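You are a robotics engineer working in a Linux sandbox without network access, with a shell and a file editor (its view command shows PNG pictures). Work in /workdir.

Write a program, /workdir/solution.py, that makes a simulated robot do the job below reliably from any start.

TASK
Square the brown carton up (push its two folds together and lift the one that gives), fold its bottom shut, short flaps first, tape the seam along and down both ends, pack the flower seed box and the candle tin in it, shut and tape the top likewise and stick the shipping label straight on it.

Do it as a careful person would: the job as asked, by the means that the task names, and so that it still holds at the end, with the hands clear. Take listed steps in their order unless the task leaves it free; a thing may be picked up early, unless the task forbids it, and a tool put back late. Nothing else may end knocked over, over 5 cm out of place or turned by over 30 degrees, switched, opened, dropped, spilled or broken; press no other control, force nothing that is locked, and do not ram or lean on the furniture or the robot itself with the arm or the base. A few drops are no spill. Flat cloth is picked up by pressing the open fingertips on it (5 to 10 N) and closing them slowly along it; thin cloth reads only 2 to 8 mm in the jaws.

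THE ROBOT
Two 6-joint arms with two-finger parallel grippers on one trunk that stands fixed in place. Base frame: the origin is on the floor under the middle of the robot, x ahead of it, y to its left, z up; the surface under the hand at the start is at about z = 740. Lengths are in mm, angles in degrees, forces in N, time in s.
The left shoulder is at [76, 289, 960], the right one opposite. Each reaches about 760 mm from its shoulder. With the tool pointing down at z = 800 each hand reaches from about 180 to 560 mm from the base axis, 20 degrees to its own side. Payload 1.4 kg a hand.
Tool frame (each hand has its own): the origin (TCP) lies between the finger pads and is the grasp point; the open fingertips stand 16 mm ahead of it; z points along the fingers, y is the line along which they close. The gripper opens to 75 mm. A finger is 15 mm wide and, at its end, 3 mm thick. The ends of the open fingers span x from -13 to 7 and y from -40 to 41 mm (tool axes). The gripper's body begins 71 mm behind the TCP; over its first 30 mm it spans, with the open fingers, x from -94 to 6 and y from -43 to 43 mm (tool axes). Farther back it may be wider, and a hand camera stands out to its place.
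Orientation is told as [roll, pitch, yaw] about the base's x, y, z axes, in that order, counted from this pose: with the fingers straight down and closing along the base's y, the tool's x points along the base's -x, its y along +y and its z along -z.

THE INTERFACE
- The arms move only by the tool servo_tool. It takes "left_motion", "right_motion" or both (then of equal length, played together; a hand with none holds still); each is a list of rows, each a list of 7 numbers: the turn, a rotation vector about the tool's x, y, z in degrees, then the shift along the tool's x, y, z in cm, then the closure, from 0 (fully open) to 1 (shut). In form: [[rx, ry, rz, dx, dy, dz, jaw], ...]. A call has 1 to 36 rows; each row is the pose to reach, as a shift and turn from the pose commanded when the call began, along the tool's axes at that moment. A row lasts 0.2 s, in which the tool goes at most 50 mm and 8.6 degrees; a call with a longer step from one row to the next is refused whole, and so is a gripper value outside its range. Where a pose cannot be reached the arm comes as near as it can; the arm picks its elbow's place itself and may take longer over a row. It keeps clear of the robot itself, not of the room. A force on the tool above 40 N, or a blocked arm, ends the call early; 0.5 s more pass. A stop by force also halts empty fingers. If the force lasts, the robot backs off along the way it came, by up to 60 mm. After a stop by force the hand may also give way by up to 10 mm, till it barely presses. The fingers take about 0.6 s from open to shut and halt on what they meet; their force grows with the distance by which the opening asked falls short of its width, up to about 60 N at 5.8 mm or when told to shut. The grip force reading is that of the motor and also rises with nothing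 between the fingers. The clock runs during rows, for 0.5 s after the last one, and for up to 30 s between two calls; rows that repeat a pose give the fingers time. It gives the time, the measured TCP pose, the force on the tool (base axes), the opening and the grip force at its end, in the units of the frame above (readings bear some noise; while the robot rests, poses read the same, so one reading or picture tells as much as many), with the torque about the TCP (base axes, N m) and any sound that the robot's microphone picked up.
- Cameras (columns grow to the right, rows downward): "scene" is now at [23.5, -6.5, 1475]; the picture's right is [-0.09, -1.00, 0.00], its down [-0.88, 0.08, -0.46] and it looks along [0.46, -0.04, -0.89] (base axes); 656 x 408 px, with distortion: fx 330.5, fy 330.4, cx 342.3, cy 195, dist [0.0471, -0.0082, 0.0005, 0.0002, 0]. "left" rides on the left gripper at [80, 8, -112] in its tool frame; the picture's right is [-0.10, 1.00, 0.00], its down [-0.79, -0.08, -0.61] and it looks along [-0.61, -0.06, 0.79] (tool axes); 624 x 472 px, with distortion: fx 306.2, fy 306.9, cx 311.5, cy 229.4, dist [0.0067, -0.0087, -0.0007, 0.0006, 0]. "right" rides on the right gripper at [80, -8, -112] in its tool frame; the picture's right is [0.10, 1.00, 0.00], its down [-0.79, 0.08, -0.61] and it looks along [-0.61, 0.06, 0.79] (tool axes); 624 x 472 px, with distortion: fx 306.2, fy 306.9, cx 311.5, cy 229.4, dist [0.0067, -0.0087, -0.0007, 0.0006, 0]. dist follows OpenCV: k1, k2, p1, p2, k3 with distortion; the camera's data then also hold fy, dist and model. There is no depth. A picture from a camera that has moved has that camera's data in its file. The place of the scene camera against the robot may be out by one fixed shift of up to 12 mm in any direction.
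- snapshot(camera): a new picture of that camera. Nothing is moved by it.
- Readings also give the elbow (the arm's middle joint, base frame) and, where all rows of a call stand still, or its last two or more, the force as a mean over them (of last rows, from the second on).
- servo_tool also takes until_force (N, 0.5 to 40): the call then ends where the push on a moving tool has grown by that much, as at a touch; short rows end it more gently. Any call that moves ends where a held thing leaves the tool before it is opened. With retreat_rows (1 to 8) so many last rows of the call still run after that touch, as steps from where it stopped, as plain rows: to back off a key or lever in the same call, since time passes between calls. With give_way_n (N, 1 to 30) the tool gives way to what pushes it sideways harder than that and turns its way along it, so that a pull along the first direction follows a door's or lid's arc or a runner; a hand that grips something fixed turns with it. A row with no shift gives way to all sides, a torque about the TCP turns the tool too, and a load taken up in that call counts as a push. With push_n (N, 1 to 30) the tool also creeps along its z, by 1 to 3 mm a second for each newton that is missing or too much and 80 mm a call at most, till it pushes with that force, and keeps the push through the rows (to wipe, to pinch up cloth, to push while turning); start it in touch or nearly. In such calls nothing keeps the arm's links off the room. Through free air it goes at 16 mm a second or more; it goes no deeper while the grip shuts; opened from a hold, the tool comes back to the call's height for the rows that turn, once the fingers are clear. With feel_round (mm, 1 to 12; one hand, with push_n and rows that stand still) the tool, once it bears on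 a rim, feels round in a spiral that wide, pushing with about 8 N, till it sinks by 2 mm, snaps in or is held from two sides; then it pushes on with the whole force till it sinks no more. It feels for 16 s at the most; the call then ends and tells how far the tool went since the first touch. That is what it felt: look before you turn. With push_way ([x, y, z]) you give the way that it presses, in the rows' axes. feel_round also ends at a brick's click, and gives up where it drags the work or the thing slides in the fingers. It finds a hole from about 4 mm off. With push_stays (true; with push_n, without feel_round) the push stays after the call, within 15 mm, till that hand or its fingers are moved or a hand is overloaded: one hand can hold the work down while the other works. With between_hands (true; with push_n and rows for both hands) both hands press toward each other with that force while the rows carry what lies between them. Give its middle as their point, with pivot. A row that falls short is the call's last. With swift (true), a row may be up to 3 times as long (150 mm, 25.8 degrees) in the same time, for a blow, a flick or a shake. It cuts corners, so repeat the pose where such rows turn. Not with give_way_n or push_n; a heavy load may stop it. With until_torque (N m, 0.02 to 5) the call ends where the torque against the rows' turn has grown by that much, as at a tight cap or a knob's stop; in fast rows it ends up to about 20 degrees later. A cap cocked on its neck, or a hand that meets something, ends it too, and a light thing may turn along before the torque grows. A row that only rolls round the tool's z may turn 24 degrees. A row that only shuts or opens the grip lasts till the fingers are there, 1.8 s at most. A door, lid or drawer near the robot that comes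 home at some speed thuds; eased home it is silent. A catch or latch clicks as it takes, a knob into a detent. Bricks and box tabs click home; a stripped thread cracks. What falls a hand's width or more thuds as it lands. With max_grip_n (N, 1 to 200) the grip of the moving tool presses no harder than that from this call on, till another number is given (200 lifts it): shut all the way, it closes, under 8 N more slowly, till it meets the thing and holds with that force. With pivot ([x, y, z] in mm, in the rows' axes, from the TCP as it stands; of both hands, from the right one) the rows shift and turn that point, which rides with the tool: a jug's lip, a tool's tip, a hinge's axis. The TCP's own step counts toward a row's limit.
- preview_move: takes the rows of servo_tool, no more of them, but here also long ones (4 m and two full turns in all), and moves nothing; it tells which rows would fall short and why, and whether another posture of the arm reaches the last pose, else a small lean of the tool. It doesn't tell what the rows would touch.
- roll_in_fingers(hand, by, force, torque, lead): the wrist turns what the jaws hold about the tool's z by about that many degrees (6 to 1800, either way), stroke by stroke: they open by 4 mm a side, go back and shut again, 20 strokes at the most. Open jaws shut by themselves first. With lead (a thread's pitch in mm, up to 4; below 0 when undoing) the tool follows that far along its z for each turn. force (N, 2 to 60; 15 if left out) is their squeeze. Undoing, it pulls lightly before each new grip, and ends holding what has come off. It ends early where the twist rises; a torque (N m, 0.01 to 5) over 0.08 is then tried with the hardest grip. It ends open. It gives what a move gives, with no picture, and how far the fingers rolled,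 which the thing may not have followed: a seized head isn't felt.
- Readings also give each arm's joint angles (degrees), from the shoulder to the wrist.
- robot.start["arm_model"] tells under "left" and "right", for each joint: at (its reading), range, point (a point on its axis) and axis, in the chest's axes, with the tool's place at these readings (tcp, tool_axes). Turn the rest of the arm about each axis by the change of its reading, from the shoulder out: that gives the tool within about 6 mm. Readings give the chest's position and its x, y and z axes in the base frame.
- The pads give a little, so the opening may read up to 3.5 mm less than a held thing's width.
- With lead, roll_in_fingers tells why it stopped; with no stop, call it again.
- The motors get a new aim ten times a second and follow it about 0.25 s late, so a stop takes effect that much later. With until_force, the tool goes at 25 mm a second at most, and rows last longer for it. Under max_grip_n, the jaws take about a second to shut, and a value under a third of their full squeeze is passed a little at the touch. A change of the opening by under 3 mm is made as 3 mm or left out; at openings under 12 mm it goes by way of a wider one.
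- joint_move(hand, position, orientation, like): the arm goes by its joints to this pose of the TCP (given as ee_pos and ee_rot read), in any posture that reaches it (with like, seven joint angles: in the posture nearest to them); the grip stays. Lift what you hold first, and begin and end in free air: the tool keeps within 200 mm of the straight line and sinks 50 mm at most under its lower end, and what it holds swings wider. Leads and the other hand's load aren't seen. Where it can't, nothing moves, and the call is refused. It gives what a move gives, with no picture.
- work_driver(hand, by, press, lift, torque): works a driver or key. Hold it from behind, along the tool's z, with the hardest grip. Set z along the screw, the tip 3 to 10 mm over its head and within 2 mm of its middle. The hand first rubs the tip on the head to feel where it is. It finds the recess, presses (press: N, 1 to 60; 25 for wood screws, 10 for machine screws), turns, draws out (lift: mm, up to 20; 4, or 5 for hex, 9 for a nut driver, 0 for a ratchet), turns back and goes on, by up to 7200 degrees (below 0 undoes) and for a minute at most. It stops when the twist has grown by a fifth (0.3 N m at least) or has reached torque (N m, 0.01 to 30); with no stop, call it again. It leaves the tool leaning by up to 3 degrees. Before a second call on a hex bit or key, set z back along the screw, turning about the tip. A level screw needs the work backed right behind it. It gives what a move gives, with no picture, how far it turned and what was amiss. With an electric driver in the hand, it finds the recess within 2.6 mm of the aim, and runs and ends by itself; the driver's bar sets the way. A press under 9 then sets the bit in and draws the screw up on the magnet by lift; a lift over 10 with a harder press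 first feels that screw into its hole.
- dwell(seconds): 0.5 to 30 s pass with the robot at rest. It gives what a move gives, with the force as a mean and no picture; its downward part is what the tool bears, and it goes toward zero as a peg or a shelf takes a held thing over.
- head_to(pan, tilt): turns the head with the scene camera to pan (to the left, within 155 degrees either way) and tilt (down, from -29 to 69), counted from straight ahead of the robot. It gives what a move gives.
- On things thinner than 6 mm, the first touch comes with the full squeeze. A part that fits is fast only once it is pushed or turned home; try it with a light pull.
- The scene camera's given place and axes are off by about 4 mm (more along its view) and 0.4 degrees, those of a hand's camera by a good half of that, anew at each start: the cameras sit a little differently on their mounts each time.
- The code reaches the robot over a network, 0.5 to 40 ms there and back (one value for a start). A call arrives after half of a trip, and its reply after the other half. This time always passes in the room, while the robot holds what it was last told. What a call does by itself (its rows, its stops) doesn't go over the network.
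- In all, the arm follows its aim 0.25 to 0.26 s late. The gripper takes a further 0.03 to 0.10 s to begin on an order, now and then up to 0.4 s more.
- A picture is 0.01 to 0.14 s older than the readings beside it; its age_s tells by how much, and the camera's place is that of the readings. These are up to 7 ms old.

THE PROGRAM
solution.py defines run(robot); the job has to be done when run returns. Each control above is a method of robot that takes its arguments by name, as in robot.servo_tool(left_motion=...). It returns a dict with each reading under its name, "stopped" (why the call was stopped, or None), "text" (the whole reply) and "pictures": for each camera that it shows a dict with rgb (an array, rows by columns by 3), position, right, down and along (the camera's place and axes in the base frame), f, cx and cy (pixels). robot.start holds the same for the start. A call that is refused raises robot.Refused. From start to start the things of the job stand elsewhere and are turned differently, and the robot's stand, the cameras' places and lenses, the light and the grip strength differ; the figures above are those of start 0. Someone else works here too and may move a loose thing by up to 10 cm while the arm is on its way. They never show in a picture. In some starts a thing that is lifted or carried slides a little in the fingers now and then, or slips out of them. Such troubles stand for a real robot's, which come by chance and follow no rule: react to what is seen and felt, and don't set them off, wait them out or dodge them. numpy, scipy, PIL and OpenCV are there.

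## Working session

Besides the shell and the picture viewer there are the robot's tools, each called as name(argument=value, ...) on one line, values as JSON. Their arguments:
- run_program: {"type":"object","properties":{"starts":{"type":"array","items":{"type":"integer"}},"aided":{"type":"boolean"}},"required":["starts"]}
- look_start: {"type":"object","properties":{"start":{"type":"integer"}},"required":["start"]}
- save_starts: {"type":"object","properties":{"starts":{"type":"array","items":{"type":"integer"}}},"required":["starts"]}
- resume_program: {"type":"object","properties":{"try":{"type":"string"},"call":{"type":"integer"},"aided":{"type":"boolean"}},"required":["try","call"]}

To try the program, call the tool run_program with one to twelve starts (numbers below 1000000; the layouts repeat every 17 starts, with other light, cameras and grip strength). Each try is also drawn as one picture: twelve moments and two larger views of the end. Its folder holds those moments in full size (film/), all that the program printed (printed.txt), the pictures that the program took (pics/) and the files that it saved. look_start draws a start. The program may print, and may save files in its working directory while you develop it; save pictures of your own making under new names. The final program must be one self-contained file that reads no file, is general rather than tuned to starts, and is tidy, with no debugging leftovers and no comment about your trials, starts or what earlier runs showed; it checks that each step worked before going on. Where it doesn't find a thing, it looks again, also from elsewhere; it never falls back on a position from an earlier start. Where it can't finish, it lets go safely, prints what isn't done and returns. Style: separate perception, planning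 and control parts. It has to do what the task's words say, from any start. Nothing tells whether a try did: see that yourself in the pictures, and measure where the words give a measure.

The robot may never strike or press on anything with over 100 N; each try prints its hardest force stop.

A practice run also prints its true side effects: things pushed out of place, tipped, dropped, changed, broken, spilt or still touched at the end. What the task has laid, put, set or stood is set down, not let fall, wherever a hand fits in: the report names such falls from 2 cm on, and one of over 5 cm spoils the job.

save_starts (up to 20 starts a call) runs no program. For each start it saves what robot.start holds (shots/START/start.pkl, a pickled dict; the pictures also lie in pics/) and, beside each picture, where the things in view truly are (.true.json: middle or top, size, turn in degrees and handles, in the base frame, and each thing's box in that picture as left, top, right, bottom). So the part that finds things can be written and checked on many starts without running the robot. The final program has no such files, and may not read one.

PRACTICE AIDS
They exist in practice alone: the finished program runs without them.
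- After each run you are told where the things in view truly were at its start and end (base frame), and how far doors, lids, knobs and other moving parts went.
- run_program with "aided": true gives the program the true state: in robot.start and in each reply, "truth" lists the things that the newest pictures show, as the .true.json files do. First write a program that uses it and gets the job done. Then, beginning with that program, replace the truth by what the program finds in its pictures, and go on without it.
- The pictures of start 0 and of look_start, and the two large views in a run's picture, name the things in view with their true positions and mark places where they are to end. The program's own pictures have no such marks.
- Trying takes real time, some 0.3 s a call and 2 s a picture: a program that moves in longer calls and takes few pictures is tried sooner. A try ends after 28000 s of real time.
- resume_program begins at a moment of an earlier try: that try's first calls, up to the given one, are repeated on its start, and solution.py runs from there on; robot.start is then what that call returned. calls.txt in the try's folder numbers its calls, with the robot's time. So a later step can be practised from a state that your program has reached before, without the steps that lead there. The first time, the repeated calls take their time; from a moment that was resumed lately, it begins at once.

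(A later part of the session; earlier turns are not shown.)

```bash
cd /workdir; ls dev runs; wc -l dev/*.py
```

```text
dev:
b.sh
base.py
base_old.py
cam.py
ctl.py
ctl0.py
dbg.py
exp1.py
exp2.py
exp3.py
exp4.py
exp5.py
kin.py
kin_old.py
model.py
per.py
show.py

runs:
002_start1
003_start0
004_start0
005_start0
005_start17
005_start34
006_start0
007_start0
007_start1
007_start10
007_start14
007_start15
007_start3
007_start5
007_start6
007_start9
008_start15
009_start15
   35 dev/base.py
   27 dev/base_old.py
   83 dev/cam.py
  145 dev/ctl.py
   65 dev/ctl0.py
   68 dev/dbg.py
   20 dev/exp1.py
   31 dev/exp2.py
   18 dev/exp3.py
   28 dev/exp4.py
   13 dev/exp5.py
  144 dev/kin.py
  118 dev/kin_old.py
    1 dev/model.py
  111 dev/per.py
   19 dev/show.py
  926 total
```

```bash
cd /workdir; cat dev/kin.py dev/ctl.py dev/dbg.py dev/exp5.py dev/b.sh
```

```text
import math
import numpy as np
import cv2
from scipy.optimize import least_squares
from scipy.spatial.transform import Rotation

TABLE = 740.0
HANDS = ("left", "right")
R0 = np.diag([-1.0, 1.0, -1.0])


def vec(*a):
    return np.array(a, float)


def unit(v):
    v = np.asarray(v, float)
    return v / np.linalg.norm(v)


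def rotv(v):
    """Rotation matrix of a rotation vector in degrees."""
    return cv2.Rodrigues(np.radians(np.asarray(v, float)))[0]


def logr(R):
    """Rotation vector in degrees of a rotation matrix."""
    return np.degrees(Rotation.from_matrix(R).as_rotvec())


def rx(a):
    return rotv([a, 0, 0])


def ry(a):
    return rotv([0, a, 0])


def rz(a):
    return rotv([0, 0, a])


def pose(p, R):
    T = np.eye(4)
    T[:3, :3] = R
    T[:3, 3] = p
    return T


def inv(T):
    return pose(-T[:3, :3].T @ T[:3, 3], T[:3, :3].T)


def from_rpy(r):
    return rz(r[2]) @ ry(r[1]) @ rx(r[0]) @ R0


def to_rpy(R):
    return Rotation.from_matrix(R @ R0).as_euler('xyz', degrees=True)


def aim(z, x_hint):
    """Tool axes with the fingers along z and the camera side toward x_hint."""
    z = unit(z)
    x = unit(np.asarray(x_hint, float) - z * np.dot(x_hint, z))
    return np.column_stack([x, np.cross(z, x), z])


def blend(A, B, s):
    R = A[:3, :3] @ rotv(s * logr(A[:3, :3].T @ B[:3, :3]))
    return pose(A[:3, 3] + s * (B[:3, 3] - A[:3, 3]), R)


class ArmModel:
    """Forward and closed-form inverse kinematics of one arm, in the base frame."""
    USED = [0, 1, 3, 4, 5, 6]
    HOME = vec(0, 0, 90, 0, 90, 0)

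    def __init__(self, model, chest):
        at = np.array(model['at'], float)[self.USED]
        self.lo, self.hi = np.array(model['range'], float)[self.USED].T
        T = np.eye(4)
        points, axes = [], []
        for i, d in zip(self.USED, self.HOME - at):
            p, a = np.array(model['point'][i]) + chest, unit(model['axis'][i])
            points.append(T[:3, :3] @ p + T[:3, 3])
            axes.append(np.round(T[:3, :3] @ a))
            T = T @ pose(p - rotv(a * d) @ p, rotv(a * d))
        tcp = T[:3, :3] @ (np.array(model['tcp']) + chest) + T[:3, 3]
        self.sign = vec(axes[0][2], 1, 1, 1, axes[4][2], axes[5][0])
        self.foot = vec(points[0][0], points[0][1], points[1][2])
        self.shoulder = points[1][0] - points[0][0]
        self.upper = points[2][2] - points[1][2]
        fore = points[3] - points[2]
        self.fore, self.crank = math.hypot(fore[0], fore[2]), math.atan2(fore[2], fore[0])
        self.link = points[4][0] - points[3][0]
        self.tip = vec(points[5][2] - tcp[2], 0, tcp[0] - points[4][0])

    def chain(self, q):
        """Tool poses and the shoulder, elbow, wrist and hand joints for joint angles (..., 6)."""
        a1, a2, a3, a4, a5, a6 = np.moveaxis(np.radians(np.asarray(q, float) - self.HOME) * self.sign, -1, 0)
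        zero = np.zeros_like(a1)
        out = np.stack([np.cos(a1), np.sin(a1), zero], -1)
        side = np.stack([-np.sin(a1), np.cos(a1), zero], -1)

        def dip(a):
            return out * np.cos(a)[..., None] - vec(0, 0, 1) * np.sin(a)[..., None]

        shoulder = self.foot + self.shoulder * out
        elbow = shoulder + self.upper * dip(a2 - np.pi / 2)
        wrist = elbow + self.fore * dip(a2 + a3 - self.crank)
        ahead, under = dip(a2 + a3 + a4), dip(a2 + a3 + a4 + np.pi / 2)
        hand = wrist + self.link * ahead
        z = ahead * np.cos(a5)[..., None] + side * np.sin(a5)[..., None]
        x = under * np.cos(a6)[..., None] + np.cross(z, under) * np.sin(a6)[..., None]
        T = np.zeros(np.shape(a1) + (4, 4))
        T[..., :3, :] = np.stack([x, np.cross(z, x), z, hand + self.tip[0] * x + self.tip[2] * z], -1)
        T[..., 3, 3] = 1
        return T, np.stack([shoulder, elbow, wrist, hand], -2)

    def fk(self, q):
        return self.chain(q)[0]

    def ik(self, T):
        """Joint angles for tool poses (..., 4, 4); an arm too short shows as an elbow angle below range."""
        T = np.asarray(T, float)
        x, z = T[..., :3, 0], T[..., :3, 2]
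        hand = T[..., :3, 3] - self.tip[0] * x - self.tip[2] * z - self.foot
        a1 = np.arctan2(hand[..., 1], hand[..., 0])
        c, s = np.cos(a1), np.sin(a1)
        a5 = np.arcsin(np.clip(z[..., 1] * c - z[..., 0] * s, -1, 1))
        pitch = np.arctan2(-z[..., 2], z[..., 0] * c + z[..., 1] * s)
        r = np.hypot(hand[..., 0], hand[..., 1]) - self.shoulder - self.link * np.cos(pitch)
        h = hand[..., 2] + self.link * np.sin(pitch)
        cos = (r * r + h * h - self.upper ** 2 - self.fore ** 2) / (2 * self.upper * self.fore)
        bend = np.arccos(np.clip(cos, -1, 1)) - np.maximum(cos - 1, 0)
        a2 = np.arctan2(r, h) - np.arctan2(self.fore * np.sin(bend), self.upper + self.fore * np.cos(bend))
        a3 = bend - np.pi / 2 + self.crank
        under = np.stack([-np.sin(pitch) * c, -np.sin(pitch) * s, -np.cos(pitch)], -1)
        a6 = np.arctan2((x * np.cross(z, under)).sum(-1), (x * under).sum(-1))
        return np.degrees(np.stack([a1, a2, a3, pitch - a2 - a3, a5, a6], -1)) * self.sign + self.HOME

    def margin(self, q):
        return np.minimum(q - self.lo, self.hi - q).min(-1)
HANDS = ('left', 'right')
OPENING = 75.0


def line(A, B, step=40.0, turn=7.0):
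    """Poses from A (left out) to B, one for each row."""
    n = max(1, math.ceil(np.linalg.norm(B[:3, 3] - A[:3, 3]) / step),
            math.ceil(np.linalg.norm(logr(A[:3, :3].T @ B[:3, :3])) / turn))
    return [blend(A, B, (i + 1) / n) for i in range(n)]


class Arm:
    """State of one arm: what was commanded, what is read, and the calibration between them."""
    FRICTION = vec(0.2, 0.6, 0.6, 0.35, 0.35, 0.4)

    def __init__(self, name, start):
        self.name = name
        self.model = ArmModel(start['arm_model'][name], np.array(start['chest position']))
        self.offset = np.zeros(6)
        self.trim = np.zeros(6)
        self.lead = np.zeros(6)
        self.update(start)
        self.command = self.reading
        self.goal = self.pose
        self.gap = self.width

    def update(self, reply):
        def get(key):
            return np.array(reply[f'{self.name}_{key}'], float)
        self.reading = pose(get('ee_pos'), from_rpy(get('ee_rot')))
        self.force, self.torque = get('force'), get('wrist_torque')
        self.width, self.grip = float(get('grip_width')), float(get('grip_force'))

    @property
    def q(self):
        return self.model.ik(self.reading) + self.offset

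    @property
    def pose(self):
        return self.model.fk(self.q)

    def room(self, poses):
        """Degrees left to the nearest joint limit at these true poses."""
        return self.model.margin(self.model.ik(np.array(poses)) - self.offset)

    def commands(self, path):
        """What to command so that the tool truly follows the path against its friction."""
        before = self.model.ik(self.goal)
        out = []
        for q in self.model.ik(np.array(path)):
            self.lead = np.clip(self.lead + 3 * (q - before), -self.FRICTION, self.FRICTION)
            before = q
            out.append(q - self.offset + self.lead + self.trim)
        self.goal = path[-1]
        return list(self.model.fk(np.clip(out, self.model.lo + 1, self.model.hi - 1)))


class Rig:
    """Moves both arms along paths of true poses."""

    def __init__(self, robot):
        self.robot = robot
        self.arm = {h: Arm(h, robot.start) for h in HANDS}
        self.left, self.right = self.arm['left'], self.arm['right']
        self.reply = robot.start

    def take(self, reply):
        self.reply = reply
        for arm in self.arm.values():
            arm.update(reply)

    def send(self, commands, gaps, **options):
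        """Plays commanded poses; returns why it stopped, or None."""
        n = len(next(iter(commands.values())))
        before = {h: self.arm[h].command for h in commands}
        rows = []
        for i in range(n):
            parts = max(len(line(before[h], c[i], 49, 8.4)) for h, c in commands.items())
            for k in range(parts):
                rows.append({h: (blend(before[h], c[i], (k + 1) / parts), gaps[h][i]) for h, c in commands.items()})
            before = {h: c[i] for h, c in commands.items()}
        for i in range(0, len(rows), 36):
            motions = {}
            for h in commands:
                arm = self.arm[h]
                back = inv(arm.command)
                motions[h + '_motion'] = []
                for row in rows[i:i + 36]:
                    arm.command, arm.gap = row[h]
                    D = back @ arm.command
                    closure = min(1.0, max(0.0, 1 - arm.gap / OPENING))
                    motions[h + '_motion'].append([float(x) for x in (*logr(D[:3, :3]), *D[:3, 3] / 10, closure)])
            self.take(self.robot.servo_tool(**motions, **options))
            if self.reply['stopped']:
                print('STOP', self.reply['stopped'])
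                for h in commands:
                    arm = self.arm[h]
                    arm.command, arm.goal, arm.lead = arm.reading, arm.pose, np.zeros(6)
                return self.reply['stopped']
        return None

    def play(self, paths, gaps=None, **options):
        """Follows one true pose a row with each hand."""
        n = max(len(p) for p in paths.values())
        commands, opening = {}, {}
        for h, path in paths.items():
            arm = self.arm[h]
            path = list(path) + [path[-1]] * (n - len(path))
            if arm.room(path).min() < 1:
                print('UNREACHABLE', h, arm.model.ik(path[int(arm.room(path).argmin())]) - arm.offset)
            commands[h] = arm.commands(path)
            opening[h] = np.broadcast_to((gaps or {}).get(h, arm.gap), n)
        return self.send(commands, opening, **options)

    def move(self, step=40.0, turn=7.0, gaps=None, options=None, **goals):
        """Straight lines through the given poses."""
        paths = {}
        for h, stops in goals.items():
            before, paths[h] = self.arm[h].goal, []
            for T in stops if isinstance(stops, list) else [stops]:
                paths[h] += line(before, T, step, turn)
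                before = T
        return self.play(paths, gaps, **(options or {}))

    def settle(self, *hands, within=1.5, tries=3):
        """In free air, trims the commands till the hands are at their goals."""
        for _ in range(tries):
            commands = {}
            for h in hands:
                arm = self.arm[h]
                if np.linalg.norm(arm.pose[:3, 3] - arm.goal[:3, 3]) < within:
                    continue
                error = arm.model.ik(arm.goal) - arm.q
                error[np.abs(error) < 0.1] = 0
                lead = np.where(error != 0, np.sign(error) * arm.FRICTION, arm.lead)
                q = arm.model.ik(arm.command) + error + 0.6 * (lead - arm.lead)
                arm.lead = lead
                commands[h] = [arm.model.fk(np.clip(q, arm.model.lo + 1, arm.model.hi - 1))]
            if not commands:
                break
            self.send(commands, {h: [self.arm[h].gap] for h in commands})

    def jaws(self, options=None, rows=4, **gaps):
        return self.send({h: [self.arm[h].command] * rows for h in gaps},
                         {h: [g] * rows for h, g in gaps.items()}, **(options or {}))
import pickle, os
np.set_printoptions(precision=1, suppress=True, linewidth=200)
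OFF0 = dict(left=vec(-0.45, 0.3, 0.7, -0.95, -2.0, -2.05), right=vec(-2.1, 0.15, 0.3, 1.0, -2.0, 4.25))


OFFS = {0: OFF0, 15: dict(left=vec(-1.3, 0.3, 0.2, 0.2, -1.7, -1.7), right=vec(-2, 0.8, 0, -0.7, -3.7, 0.1))}


def tip(frame, p, z, x):
    R = aim(z, x)
    return frame @ pose(np.asarray(p, float) - R @ vec(1.5, 0, 15), R)


def sc(a):
    return math.sin(math.radians(a)), math.cos(math.radians(a))


def P(x, y, z, r=0, p=0, w=0):
    return pose([x, y, z], from_rpy([r, p, w]))


def rep(g, *hands, tag=''):
    for h in hands or HANDS:
        a = g.arm[h]
        T = a.pose
        print(f"{tag} t={g.reply['time_s']:.0f}", h[0], T[:3, 3], 'err', T[:3, 3] - a.goal[:3, 3], logr(T[:3, :3] @ a.goal[:3, :3].T), 'F', a.force, 'w', a.width)


def brief(truth):
    out = []
    for t in truth or []:
        n = t['name']
        if 'now' in t:
            w = n.split()[2:]
            out.append(''.join(x[0] for x in w[:2]).upper().replace('W', 'w') + f"={t['now']:.0f}")
        elif n in ('brown carton', 'green tape gun') or 'tape' in n and 'spare' not in n:
            out.append(f"{n.split()[-1]} {[int(x) for x in t['centre']]} yaw {t.get('yaw')} tilt {t.get('tilt')};")
    return ' '.join(sorted(out))


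def snap(g, cam='scene', tag=''):
    r = g.robot.snapshot(camera=cam)
    if 'truth' in r and cam == 'scene':
        print('  [' + tag + ']', brief(r['truth']))
    return r


def devrig(robot, lay=0):
    start = robot.start
    if 'arm_model' not in start:
        start['arm_model'] = MODEL
    g = Rig(robot)
    for h in HANDS:
        g.arm[h].model = ArmModel(MODEL[h], vec(0.1, 0, 960.1))
        g.arm[h].offset = OFFS[lay][h]
        g.arm[h].goal = g.arm[h].pose
    return g


def save(g):
    """Notes the commanded state for a later resume."""
    print('STATE', {h: [[round(float(x), 2) for x in a.model.ik(a.command)], [round(float(x), 2) for x in a.model.ik(a.goal)], float(a.gap)] for h, a in g.arm.items()})


def load(g, state):
    for h, (c, q, gap) in state.items():
        a = g.arm[h]
        a.command, a.goal, a.gap = a.model.fk(c), a.model.fk(q), gap
def run(robot):
    g = devrig(robot, 15)
    C = flat_pose(371, -47, -65.6)
    robot.head_to(pan=-14, tilt=58)
    def L(u, z, t=50): s, c = sc(t); return tip(C, (u, 0, z), (s, 0, -c), (0, -1, 0))
    def R(u, z, t=50): s, c = sc(t); return tip(C, (u, 0, z), rz(-25) @ (-s, 0, -c), (0, -1, 0))
    g.move(left=[L(-130, 100), L(-130, 20)], right=[R(280, 100), R(280, 20)], gaps=dict(left=0, right=0))
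    g.settle(*HANDS); rep(g)
    g.move(left=L(-125, 0), right=R(275, 0), step=5); rep(g)
    for k, u in enumerate((262, 250, 235, 220, 210, 200)):
        g.move(left=L(-112 + 2 * k, 1), right=R(u, 1), step=3); rep(g); snap(g)
    snap(g, 'left'); snap(g, 'right')
    save(g)
#!/bin/bash
cd /workdir/dev; cat kin.py model.py cam.py per.py ctl.py dbg.py "$@" > ../solution.py; python3 -m py_compile ../solution.py
```

```bash
cd /workdir; cat dev/cam.py dev/per.py dev/base.py dev/show.py; cat runs/009_start15/printed.txt | cut -c1-220
```

```text
def apply(T, pts):
    return np.asarray(pts, float) @ T[:3, :3].T + T[:3, 3]


def shift(x, y, z):
    return pose([x, y, z], np.eye(3))


def flat_pose(x, y, yaw, z=None):
    """A frame on the table."""
    return pose([x, y, TABLE if z is None else z], rz(yaw))


def yaw_of(T):
    return math.degrees(math.atan2(T[1, 0], T[0, 0]))


def nudge(T, six):
    return T @ pose(six[:3], rotv(six[3:]))


def sample(image, px, outside=np.nan):
    """Bilinear values of a float image at pixel positions (..., 2)."""
    flat = np.asarray(px, np.float32).reshape(-1, 2)
    pad = -len(flat) % 1024
    grid = np.vstack([flat, np.zeros((pad, 2), np.float32)]).reshape(-1, 1024, 2)
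    out = cv2.remap(image, grid[..., 0], grid[..., 1], cv2.INTER_LINEAR,
                    borderMode=cv2.BORDER_CONSTANT, borderValue=(outside,) * 4)
    return out.reshape((-1,) + image.shape[2:])[:len(flat)].reshape(np.shape(px)[:-1] + image.shape[2:])


class View:
    """A picture with its camera: projects points and casts rays."""

    def __init__(self, pic):
        self.rgb = np.ascontiguousarray(pic['rgb'], np.uint8)
        self.K = np.array([[pic['f'], 0, pic['cx']], [0, pic.get('fy', pic['f']), pic['cy']], [0, 0, 1.0]])
        self.dist = np.array(pic.get('dist', np.zeros(5)), float)
        U, _, Vt = np.linalg.svd(np.column_stack([pic['right'], pic['down'], pic['along']]))
        self.T = self.told = pose(pic['position'], U @ Vt)
        self.smooth = cv2.GaussianBlur(self.rgb.astype(np.float32), (0, 0), 0.7)
        r, g, b = np.moveaxis(self.smooth, -1, 0)
        self.warm = (r - g) / (r + g + 10)
        self.grey = (r + g + b) / 3

    def project(self, pts, T=None):
        T = self.T if T is None else T
        c = (np.asarray(pts, float) - T[:3, 3]) @ T[:3, :3]
        z = np.maximum(c[..., 2], 1.0)
        x, y = c[..., 0] / z, c[..., 1] / z
        r2 = np.minimum(x * x + y * y, 4.0)
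        k1, k2, p1, p2, k3 = self.dist
        g = 1 + r2 * (k1 + r2 * (k2 + r2 * k3))
        xd = x * g + 2 * p1 * x * y + p2 * (r2 + 2 * x * x)
        yd = y * g + p1 * (r2 + 2 * y * y) + 2 * p2 * x * y
        return np.stack([self.K[0, 0] * xd + self.K[0, 2], self.K[1, 1] * yd + self.K[1, 2]], -1)

    def rays(self, px):
        n = cv2.undistortPoints(np.asarray(px, float).reshape(-1, 1, 2), self.K, self.dist).reshape(-1, 2)
        return np.c_[n, np.ones(len(n))] @ self.T[:3, :3].T

    def on_level(self, px, z):
        d = self.rays(px)
        return self.T[:3, 3] + d * ((z - self.T[2, 3]) / d[:, 2])[:, None]

    def read(self, image, pts, outside=np.nan):
        return sample(image, self.project(pts), outside)

    def normals(self, pts, along, outward, T=None):
        """Pixel positions of edge points and the unit normals of their edges in the picture."""
        p = self.project(pts, T)
        t = self.project(pts + along, T) - p
        n = np.c_[t[:, 1], -t[:, 0]] / (np.linalg.norm(t, axis=1)[:, None] + 1e-9)
        return p, n * np.sign(((self.project(pts + outward, T) - p) * n).sum(1))[:, None]

    def card_edges(self, p, n, reach):
        """Where brown card meets the green table along each normal; and which were found."""
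        s = np.arange(-reach - 2.5, reach + 2.6, 0.5)
        warm = np.nan_to_num(sample(self.warm, p[:, None] + n[:, None] * s[:, None]))
        fall = (warm[:, 4:-6] - warm[:, 6:-4]) * ((warm[:, :-10] > 0.04) & (warm[:, 10:] < -0.05))
        weight = np.maximum(fall, 0) * (np.abs(np.arange(fall.shape[1]) - fall.argmax(1)[:, None]) <= 3)
        off = (weight * s[5:-5]).sum(1) / np.maximum(weight.sum(1), 1e-9)
        return p + n * off[:, None], fall.max(1) > 0.02
def flat_outline():
    """Edge points of the flat carton in its own frame: upper layer, lower layer, direction, outward."""
    left, right, long_v, short_v = -108.5, 258.5, 127.0, 124.0
    sides = [((left + 3, -short_v, 7.5), (36, -short_v, 11)), ((46, -long_v, 12.5), (right - 3, -long_v, 12.5)),
             ((right, 4 - long_v, 12.5), (right, -56, 12.5)), ((right + 4, -45, 12), (right + 4, 45, 12)),
             ((right, 56, 12.5), (right, long_v - 4, 12.5)), ((right - 3, long_v, 12.5), (46, long_v, 12.5)),
             ((36, short_v, 11), (left + 3, short_v, 7.5)), ((left, long_v - 4, 7), (left, 56, 7)),
             ((left - 3.5, 45, 7), (left - 3.5, -45, 7)), ((left, -56, 7), (left, 4 - long_v, 7))]
    upper, along = [], []
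    for a, b in sides:
        n = round(math.dist(a, b) / 10)
        upper += list(np.linspace(a, b, n))
        along += [unit(np.subtract(b, a))] * n
    upper, along = np.array(upper), np.array(along)
    lower = upper.copy()
    lower[:, 2] = 5 * np.clip((upper[:, 0] - 110) / 150, 0, 1)
    ends = np.abs(along[:, 0]) > 0.9
    lower[ends, 1] = np.sign(upper[ends, 1]) * np.where(upper[ends, 0] < 110, long_v, short_v)
    return upper, lower, along, np.cross(along, [0, 0, 1])


FLAT = flat_outline()


def flat_edges(view, camera, carton, reach):
    upper, _, along, outward = FLAT
    R = carton[:3, :3]
    p, n = view.normals(apply(carton, upper), along @ R.T, outward @ R.T, camera)
    found, ok = view.card_edges(p, n, reach)
    return found[ok], n[ok], ok


def flat_misfit(view, camera, carton, edges):
    found, n, ok = edges
    return np.maximum(*[((view.project(apply(carton, layer[ok]), camera) - found) * n).sum(1) for layer in FLAT[:2]])


def find_flat_carton(view):
    """Frame of the flat carton (middle of its lower long wall, x toward the fold that lifts), or None."""
    cell = 4.0
    xs, ys = np.arange(100, 850, cell), np.arange(-800, 400, cell)
    grid = np.stack(np.broadcast_arrays(xs[:, None], ys[None], TABLE + 9), -1)
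    warm = np.nan_to_num(view.read(view.warm, grid))
    brown = ((warm > 0.04) & (warm < 0.25)).astype(np.float32) - (warm < -0.05)
    k = np.arange(-64, 65) * cell
    best = (-1, None)
    for yaw in range(-180, 0, 3):
        local = np.stack(np.broadcast_arrays(k[:, None], k[None], 0), -1) @ rz(yaw)
        edge = np.maximum(np.abs(local[..., 0]) - 185, np.abs(local[..., 1]) - 126)
        inner, rim = edge < 0, (edge >= 0) & (edge < 16)
        score = cv2.filter2D(brown, -1, (0.7 * inner / inner.sum() - 0.3 * rim / rim.sum()).astype(np.float32),
                             borderType=cv2.BORDER_CONSTANT)
        i, j = np.unravel_index(score.argmax(), score.shape)
        if score[i, j] > best[0]:
            best = (score[i, j], flat_pose(xs[i], ys[j], yaw) @ shift(-75, 0, 0))
    if best[0] < 0.7:
        return None
    x = vec(*best[1][:2, 3], yaw_of(best[1]))
    for reach in (6, 3):
        edges = flat_edges(view, view.T, flat_pose(*x), reach)
        x = least_squares(lambda y: flat_misfit(view, view.T, flat_pose(*y), edges), x, loss='cauchy').x
    return flat_pose(*x)


class Calibration:
    """Joint offsets, camera mounts and the scene camera's place, from pictures of the flat carton."""
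    JOINT, MOUNT, SCENE = [2.5] * 6, [2.3, 2.3, 4.5, 0.25, 0.25, 0.25], [8, 8, 10, 0.4, 0.4, 0.4]
    SPREAD = np.array(JOINT + MOUNT + JOINT + MOUNT + SCENE + [30, 30, 5])

    def __init__(self, models):
        self.models = models
        self.x = np.zeros(len(self.SPREAD))

    def offset(self, hand, x=None):
        return (self.x if x is None else x)[12 * HANDS.index(hand):][:6]

    def camera(self, view, x=None):
        x = self.x if x is None else x
        if view.name == 'scene':
            return nudge(view.told, x[24:30])
        part = x[12 * HANDS.index(view.name):][:12]
        model = self.models[view.name]
        return nudge(model.fk(model.ik(view.tool) + part[:6]) @ inv(view.tool) @ view.told, part[6:])

    def fit(self, views, carton):
        """Returns the carton's frame and the median misfit in pixels of each picture."""
        seen = vec(*carton[:2, 3], yaw_of(carton))
        edges = [self.own_edges(v, carton) for v in views]

        def misfits(x):
            frame = flat_pose(*(seen + x[30:]))
            return [flat_misfit(v, self.camera(v, x), frame, e) for v, e in zip(views, edges)]

        def residual(y, scale):
            r = np.concatenate(misfits(y * self.SPREAD))
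            return np.r_[np.sign(r) * scale * np.sqrt(np.log1p((r / scale) ** 2)) / 2.5, y]

        for scale in (6.0, 2.0, 1.5):
            self.x = least_squares(residual, self.x / self.SPREAD, args=(scale,), max_nfev=12).x * self.SPREAD
            carton = flat_pose(*(seen + self.x[30:]))
            edges = [flat_edges(v, self.camera(v), carton, 2 + scale * 1.5) for v in views]
        return carton, [np.median(np.abs(r)) if len(r) > 15 else 9.0 for r in misfits(self.x)]

    def own_edges(self, view, carton):
        """The carton's outline in one picture, found with that camera's place left free."""
        camera, six = self.camera(view), np.zeros(6)
        for reach in (8, 4) if view.name == 'scene' else (50, 30, 15, 8, 5):
            edges = flat_edges(view, nudge(camera, six), carton, reach)
            six = least_squares(lambda y: np.r_[flat_misfit(view, nudge(camera, y), carton, edges), y / [20, 20, 20, 4, 4, 4]],
                                six, loss='cauchy', f_scale=reach / 8, max_nfev=10).x
        return edges
import pickle, json, glob, sys, os
for f in ('kin','model','cam','per'): exec(open(f'/workdir/dev/{f}.py').read())
np.set_printoptions(precision=2,suppress=True,linewidth=170)
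M={h:ArmModel(MODEL[h],vec(0.1,0,960.1)) for h in ('left','right')}
def loadpic(f):
    d=json.load(open(f[:-4]+'.json')); d['rgb']=cv2.imread(f)[:,:,::-1]; return d
def sheet(ims,cols,out,sc=1):
    ims=[cv2.resize(i,None,fx=sc,fy=sc,interpolation=cv2.INTER_AREA if sc<1 else cv2.INTER_CUBIC) for i in ims]
    h = max(i.shape[0] for i in ims); w = max(i.shape[1] for i in ims)
    ims = [cv2.copyMakeBorder(i, 0, h - i.shape[0], 0, w - i.shape[1], 0) for i in ims]
    while len(ims) % cols: ims.append(np.zeros_like(ims[0]))
    cv2.imwrite(out, np.vstack([np.hstack(ims[i:i + cols]) for i in range(0, len(ims), cols)])[:,:,::-1])
def plot(series,title='',w=400,h=280,line=False,equal=False):
    im=np.full((h,w,3),255,np.uint8)
    X=np.concatenate([np.ravel(s[0]) for s in series]);Y=np.concatenate([np.ravel(s[1]) for s in series])
    x0,x1,y0,y1=X.min(),X.max()+1e-9,Y.min(),Y.max()+1e-9
    if equal:
        k=max((x1-x0)/(w-50),(y1-y0)/(h-40)); x1=x0+k*(w-50); y1=y0+k*(h-40)
    f=lambda x,y:(int(40+(x-x0)/(x1-x0)*(w-50)),int(h-20-(y-y0)/(y1-y0)*(h-40)))
    cv2.line(im,f(x0,0),f(x1,0),(200,200,200));cv2.line(im,f(0,y0),f(0,y1),(200,200,200))
    cols=[(220,0,0),(0,150,0),(0,0,220),(200,120,0),(150,0,150),(0,150,150),(0,0,0)]
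    for i,(x,y) in enumerate(series):
        p=[f(a,b) for a,b in zip(x,y)]
        for a in p: cv2.circle(im,a,2,cols[i%7],-1)
        if line: cv2.polylines(im,[np.array(p)],False,cols[i%7])
    for t,p in ((f'{y1:.3g}',(0,22)),(f'{y0:.3g}',(0,h-22)),(f'{x0:.3g}',(35,h-5)),(f'{x1:.3g}',(w-45,h-5)),(title,(w//3,12))): cv2.putText(im,t,p,0,.4,(0,0,0))
    return im
def topdown(v,z=745,x=(100,900),y=(-850,500),k=2.0,grid=True):
    Y,X=np.meshgrid(np.arange(y[1],y[0],-k),np.arange(x[1],x[0],-k))
    p=v.project(np.stack([X,Y,0*X+z],-1)).astype(np.float32)
    im=cv2.remap(v.rgb,p[...,0],p[...,1],cv2.INTER_CUBIC)
    if grid:
        for a in range(int(np.ceil(x[0]/100))*100,int(x[1]),100):
            for b in range(int(np.ceil(y[0]/100))*100,int(y[1]),100): cv2.circle(im,(int((y[1]-b)/k),int((x[1]-a)/k)),1,(255,0,0) if b==0 or a==400 else (255,255,255),-1)
    return im
#!/usr/bin/env python3
"""show.py out cols scale files... ; hand pictures are turned upright; file:x0,y0,x1,y1 crops"""
import sys, cv2, numpy as np, os
out, cols, sc = sys.argv[1], int(sys.argv[2]), float(sys.argv[3])
ims = []
for f in sys.argv[4:]:
    crop = None
    if ':' in f:
        f, c = f.split(':'); crop = list(map(int, c.split(',')))
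    im = cv2.imread(f)
    if ('_left' in f or '_right' in f) and not os.environ.get('RAW'): im = im[::-1, ::-1].copy()
    if crop: im = im[crop[1]:crop[3], crop[0]:crop[2]]
    im = cv2.resize(im, None, fx=sc, fy=sc, interpolation=cv2.INTER_CUBIC if sc > 1 else cv2.INTER_AREA)
    cv2.putText(im, os.path.basename(f)[:-4], (3, 14), 0, 0.5, (0, 255, 255), 1)
    ims.append(im)
h = max(i.shape[0] for i in ims); w = max(i.shape[1] for i in ims)
ims = [cv2.copyMakeBorder(i, 0, h - i.shape[0], 0, w - i.shape[1], 0) for i in ims]
while len(ims) % cols: ims.append(np.zeros_like(ims[0]))
cv2.imwrite(out, np.vstack([np.hstack(ims[i:i + cols]) for i in range(0, len(ims), cols)]))
 t=5 l [314.6  82.  768.6] err [ 0.7 -0.5 -1. ] [-0.  -0.3 -0.1] F [0.5 0.6 0.8] w 0.0
 t=5 r [ 488.3 -313.   770.2] err [0.3 0.2 0.2] [0.4 0.  0.3] F [-2.7  1.2  0.3] w 0.0
 t=6 l [317.8  77.6 751.3] err [ 1.8 -0.3  1.7] [-0.2 -0.2  0.1] F [-1.   0.7  2.5] w 0.0
 t=6 r [ 485.8 -308.8  750.5] err [-0.1 -0.1  0.6] [ 0.1  0.1 -0. ] F [-0.5 -0.7  0.3] w 0.0
 t=8 l [323.   68.9 751.3] err [1.6 2.8 0.7] [-0.3  0.2  0.6] F [-1.4  5.1  3.3] w 0.0
 t=8 r [ 478.2 -296.6  747.9] err [-2.3  0.2 -3.1] [ 0.1  0.6 -0.1] F [ 3.7 -2.1 -0.7] w 0.0
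  [] BB=0 BT=0 Bw=178 FB=0 FT=0 LB=0 LT=0 Lw=2 carton [369, -47, 742] yaw -66.0 tilt 0; gun [460, -531, 769] yaw -11.0 tilt 0;
 t=9 l [323.   68.6 751.3] err [0.8 4.3 0.7] [-0.3  0.3  0.7] F [-1.   5.2  4.1] w 0.0
 t=9 r [ 478.8 -294.8  747.8] err [ 3.2 -8.9 -3.2] [-0.7 -1.3 -0.8] F [ 1.7 -4.1 -0.1] w 0.0
  [] BB=0 BT=0 Bw=178 FB=0 FT=0 LB=0 LT=0 Lw=2 carton [370, -47, 742] yaw -65.0 tilt 0; gun [460, -531, 769] yaw -11.0 tilt 0;
 t=11 l [323.1  68.5 751.2] err [0.1 6.1 0.6] [-0.3  0.4  0.8] F [-2.8  9.2  7.7] w 0.0
 t=11 r [ 479.7 -293.2  748.2] err [ 10.3 -21.   -2.8] [-2.2 -3.1 -1.2] F [ 2.2 -6.3  0.7] w 0.0
  [] BB=0 BT=0 Bw=178 FB=-0 FT=-0 LB=0 LT=0 Lw=2 carton [371, -47, 742] yaw -65.0 tilt 0; gun [460, -531, 769] yaw -11.0 tilt 0;
 t=13 l [322.1  68.1 751.3] err [-1.8  7.5  0.6] [-0.5  0.8  0.6] F [-3.4  8.4  7.5] w 0.0
 t=13 r [ 481.  -291.   748.6] err [ 17.8 -32.5  -2.4] [-4.3 -4.8 -1.6] F [ 3.4 -9.8  2.9] w 0.0
  [] BB=0 BT=0 Bw=178 FB=-0 FT=-0 LB=0 LT=0 Lw=2 carton [373, -46, 742] yaw -65.0 tilt 0; gun [460, -531, 769] yaw -11.0 tilt 0;
 t=14 l [316.3  65.5 751.1] err [-8.3  6.7  0.4] [-0.7  2.  -0.2] F [-4.1 10.1  8.6] w 0.0
 t=14 r [ 481.6 -289.7  748.7] err [ 22.5 -40.3  -2.3] [-5.5 -6.2 -1.8] F [  2.7 -11.6   3.6] w 0.0
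  [] BB=0 BT=0 Bw=178 FB=-0 FT=-0 LB=0 LT=0 Lw=2 carton [374, -45, 742] yaw -65.0 tilt 0; gun [460, -531, 769] yaw -11.0 tilt 0;
 t=15 l [314.3  64.1 751. ] err [-11.2   7.2   0.4] [-0.9  2.7 -0.4] F [-5.1  9.7 10.1] w 0.0
 t=15 r [ 483.9 -288.1  749. ] err [ 28.9 -47.7  -2. ] [-6.8 -7.4 -2.4] F [  2.3 -13.5   3.3] w 0.0
  [] BB=0 BT=0 Bw=178 FB=-0 FT=-0 LB=0 LT=0 Lw=2 carton [375, -45, 742] yaw -65.0 tilt 0; gun [460, -531, 769] yaw -11.0 tilt 0;
STATE {'left': [[24.79, 40.21, 144.63, -46.59, 61.01, 61.77], [23.29, 39.91, 145.43, -46.74, 58.96, 59.67], 0.0], 'right': [[-5.65, 58.7, 81.03, 48.37, 43.89, -27.58], [-7.85, 60.1, 80.43, 48.02, 40.54, -27.88], 0.0]}
```

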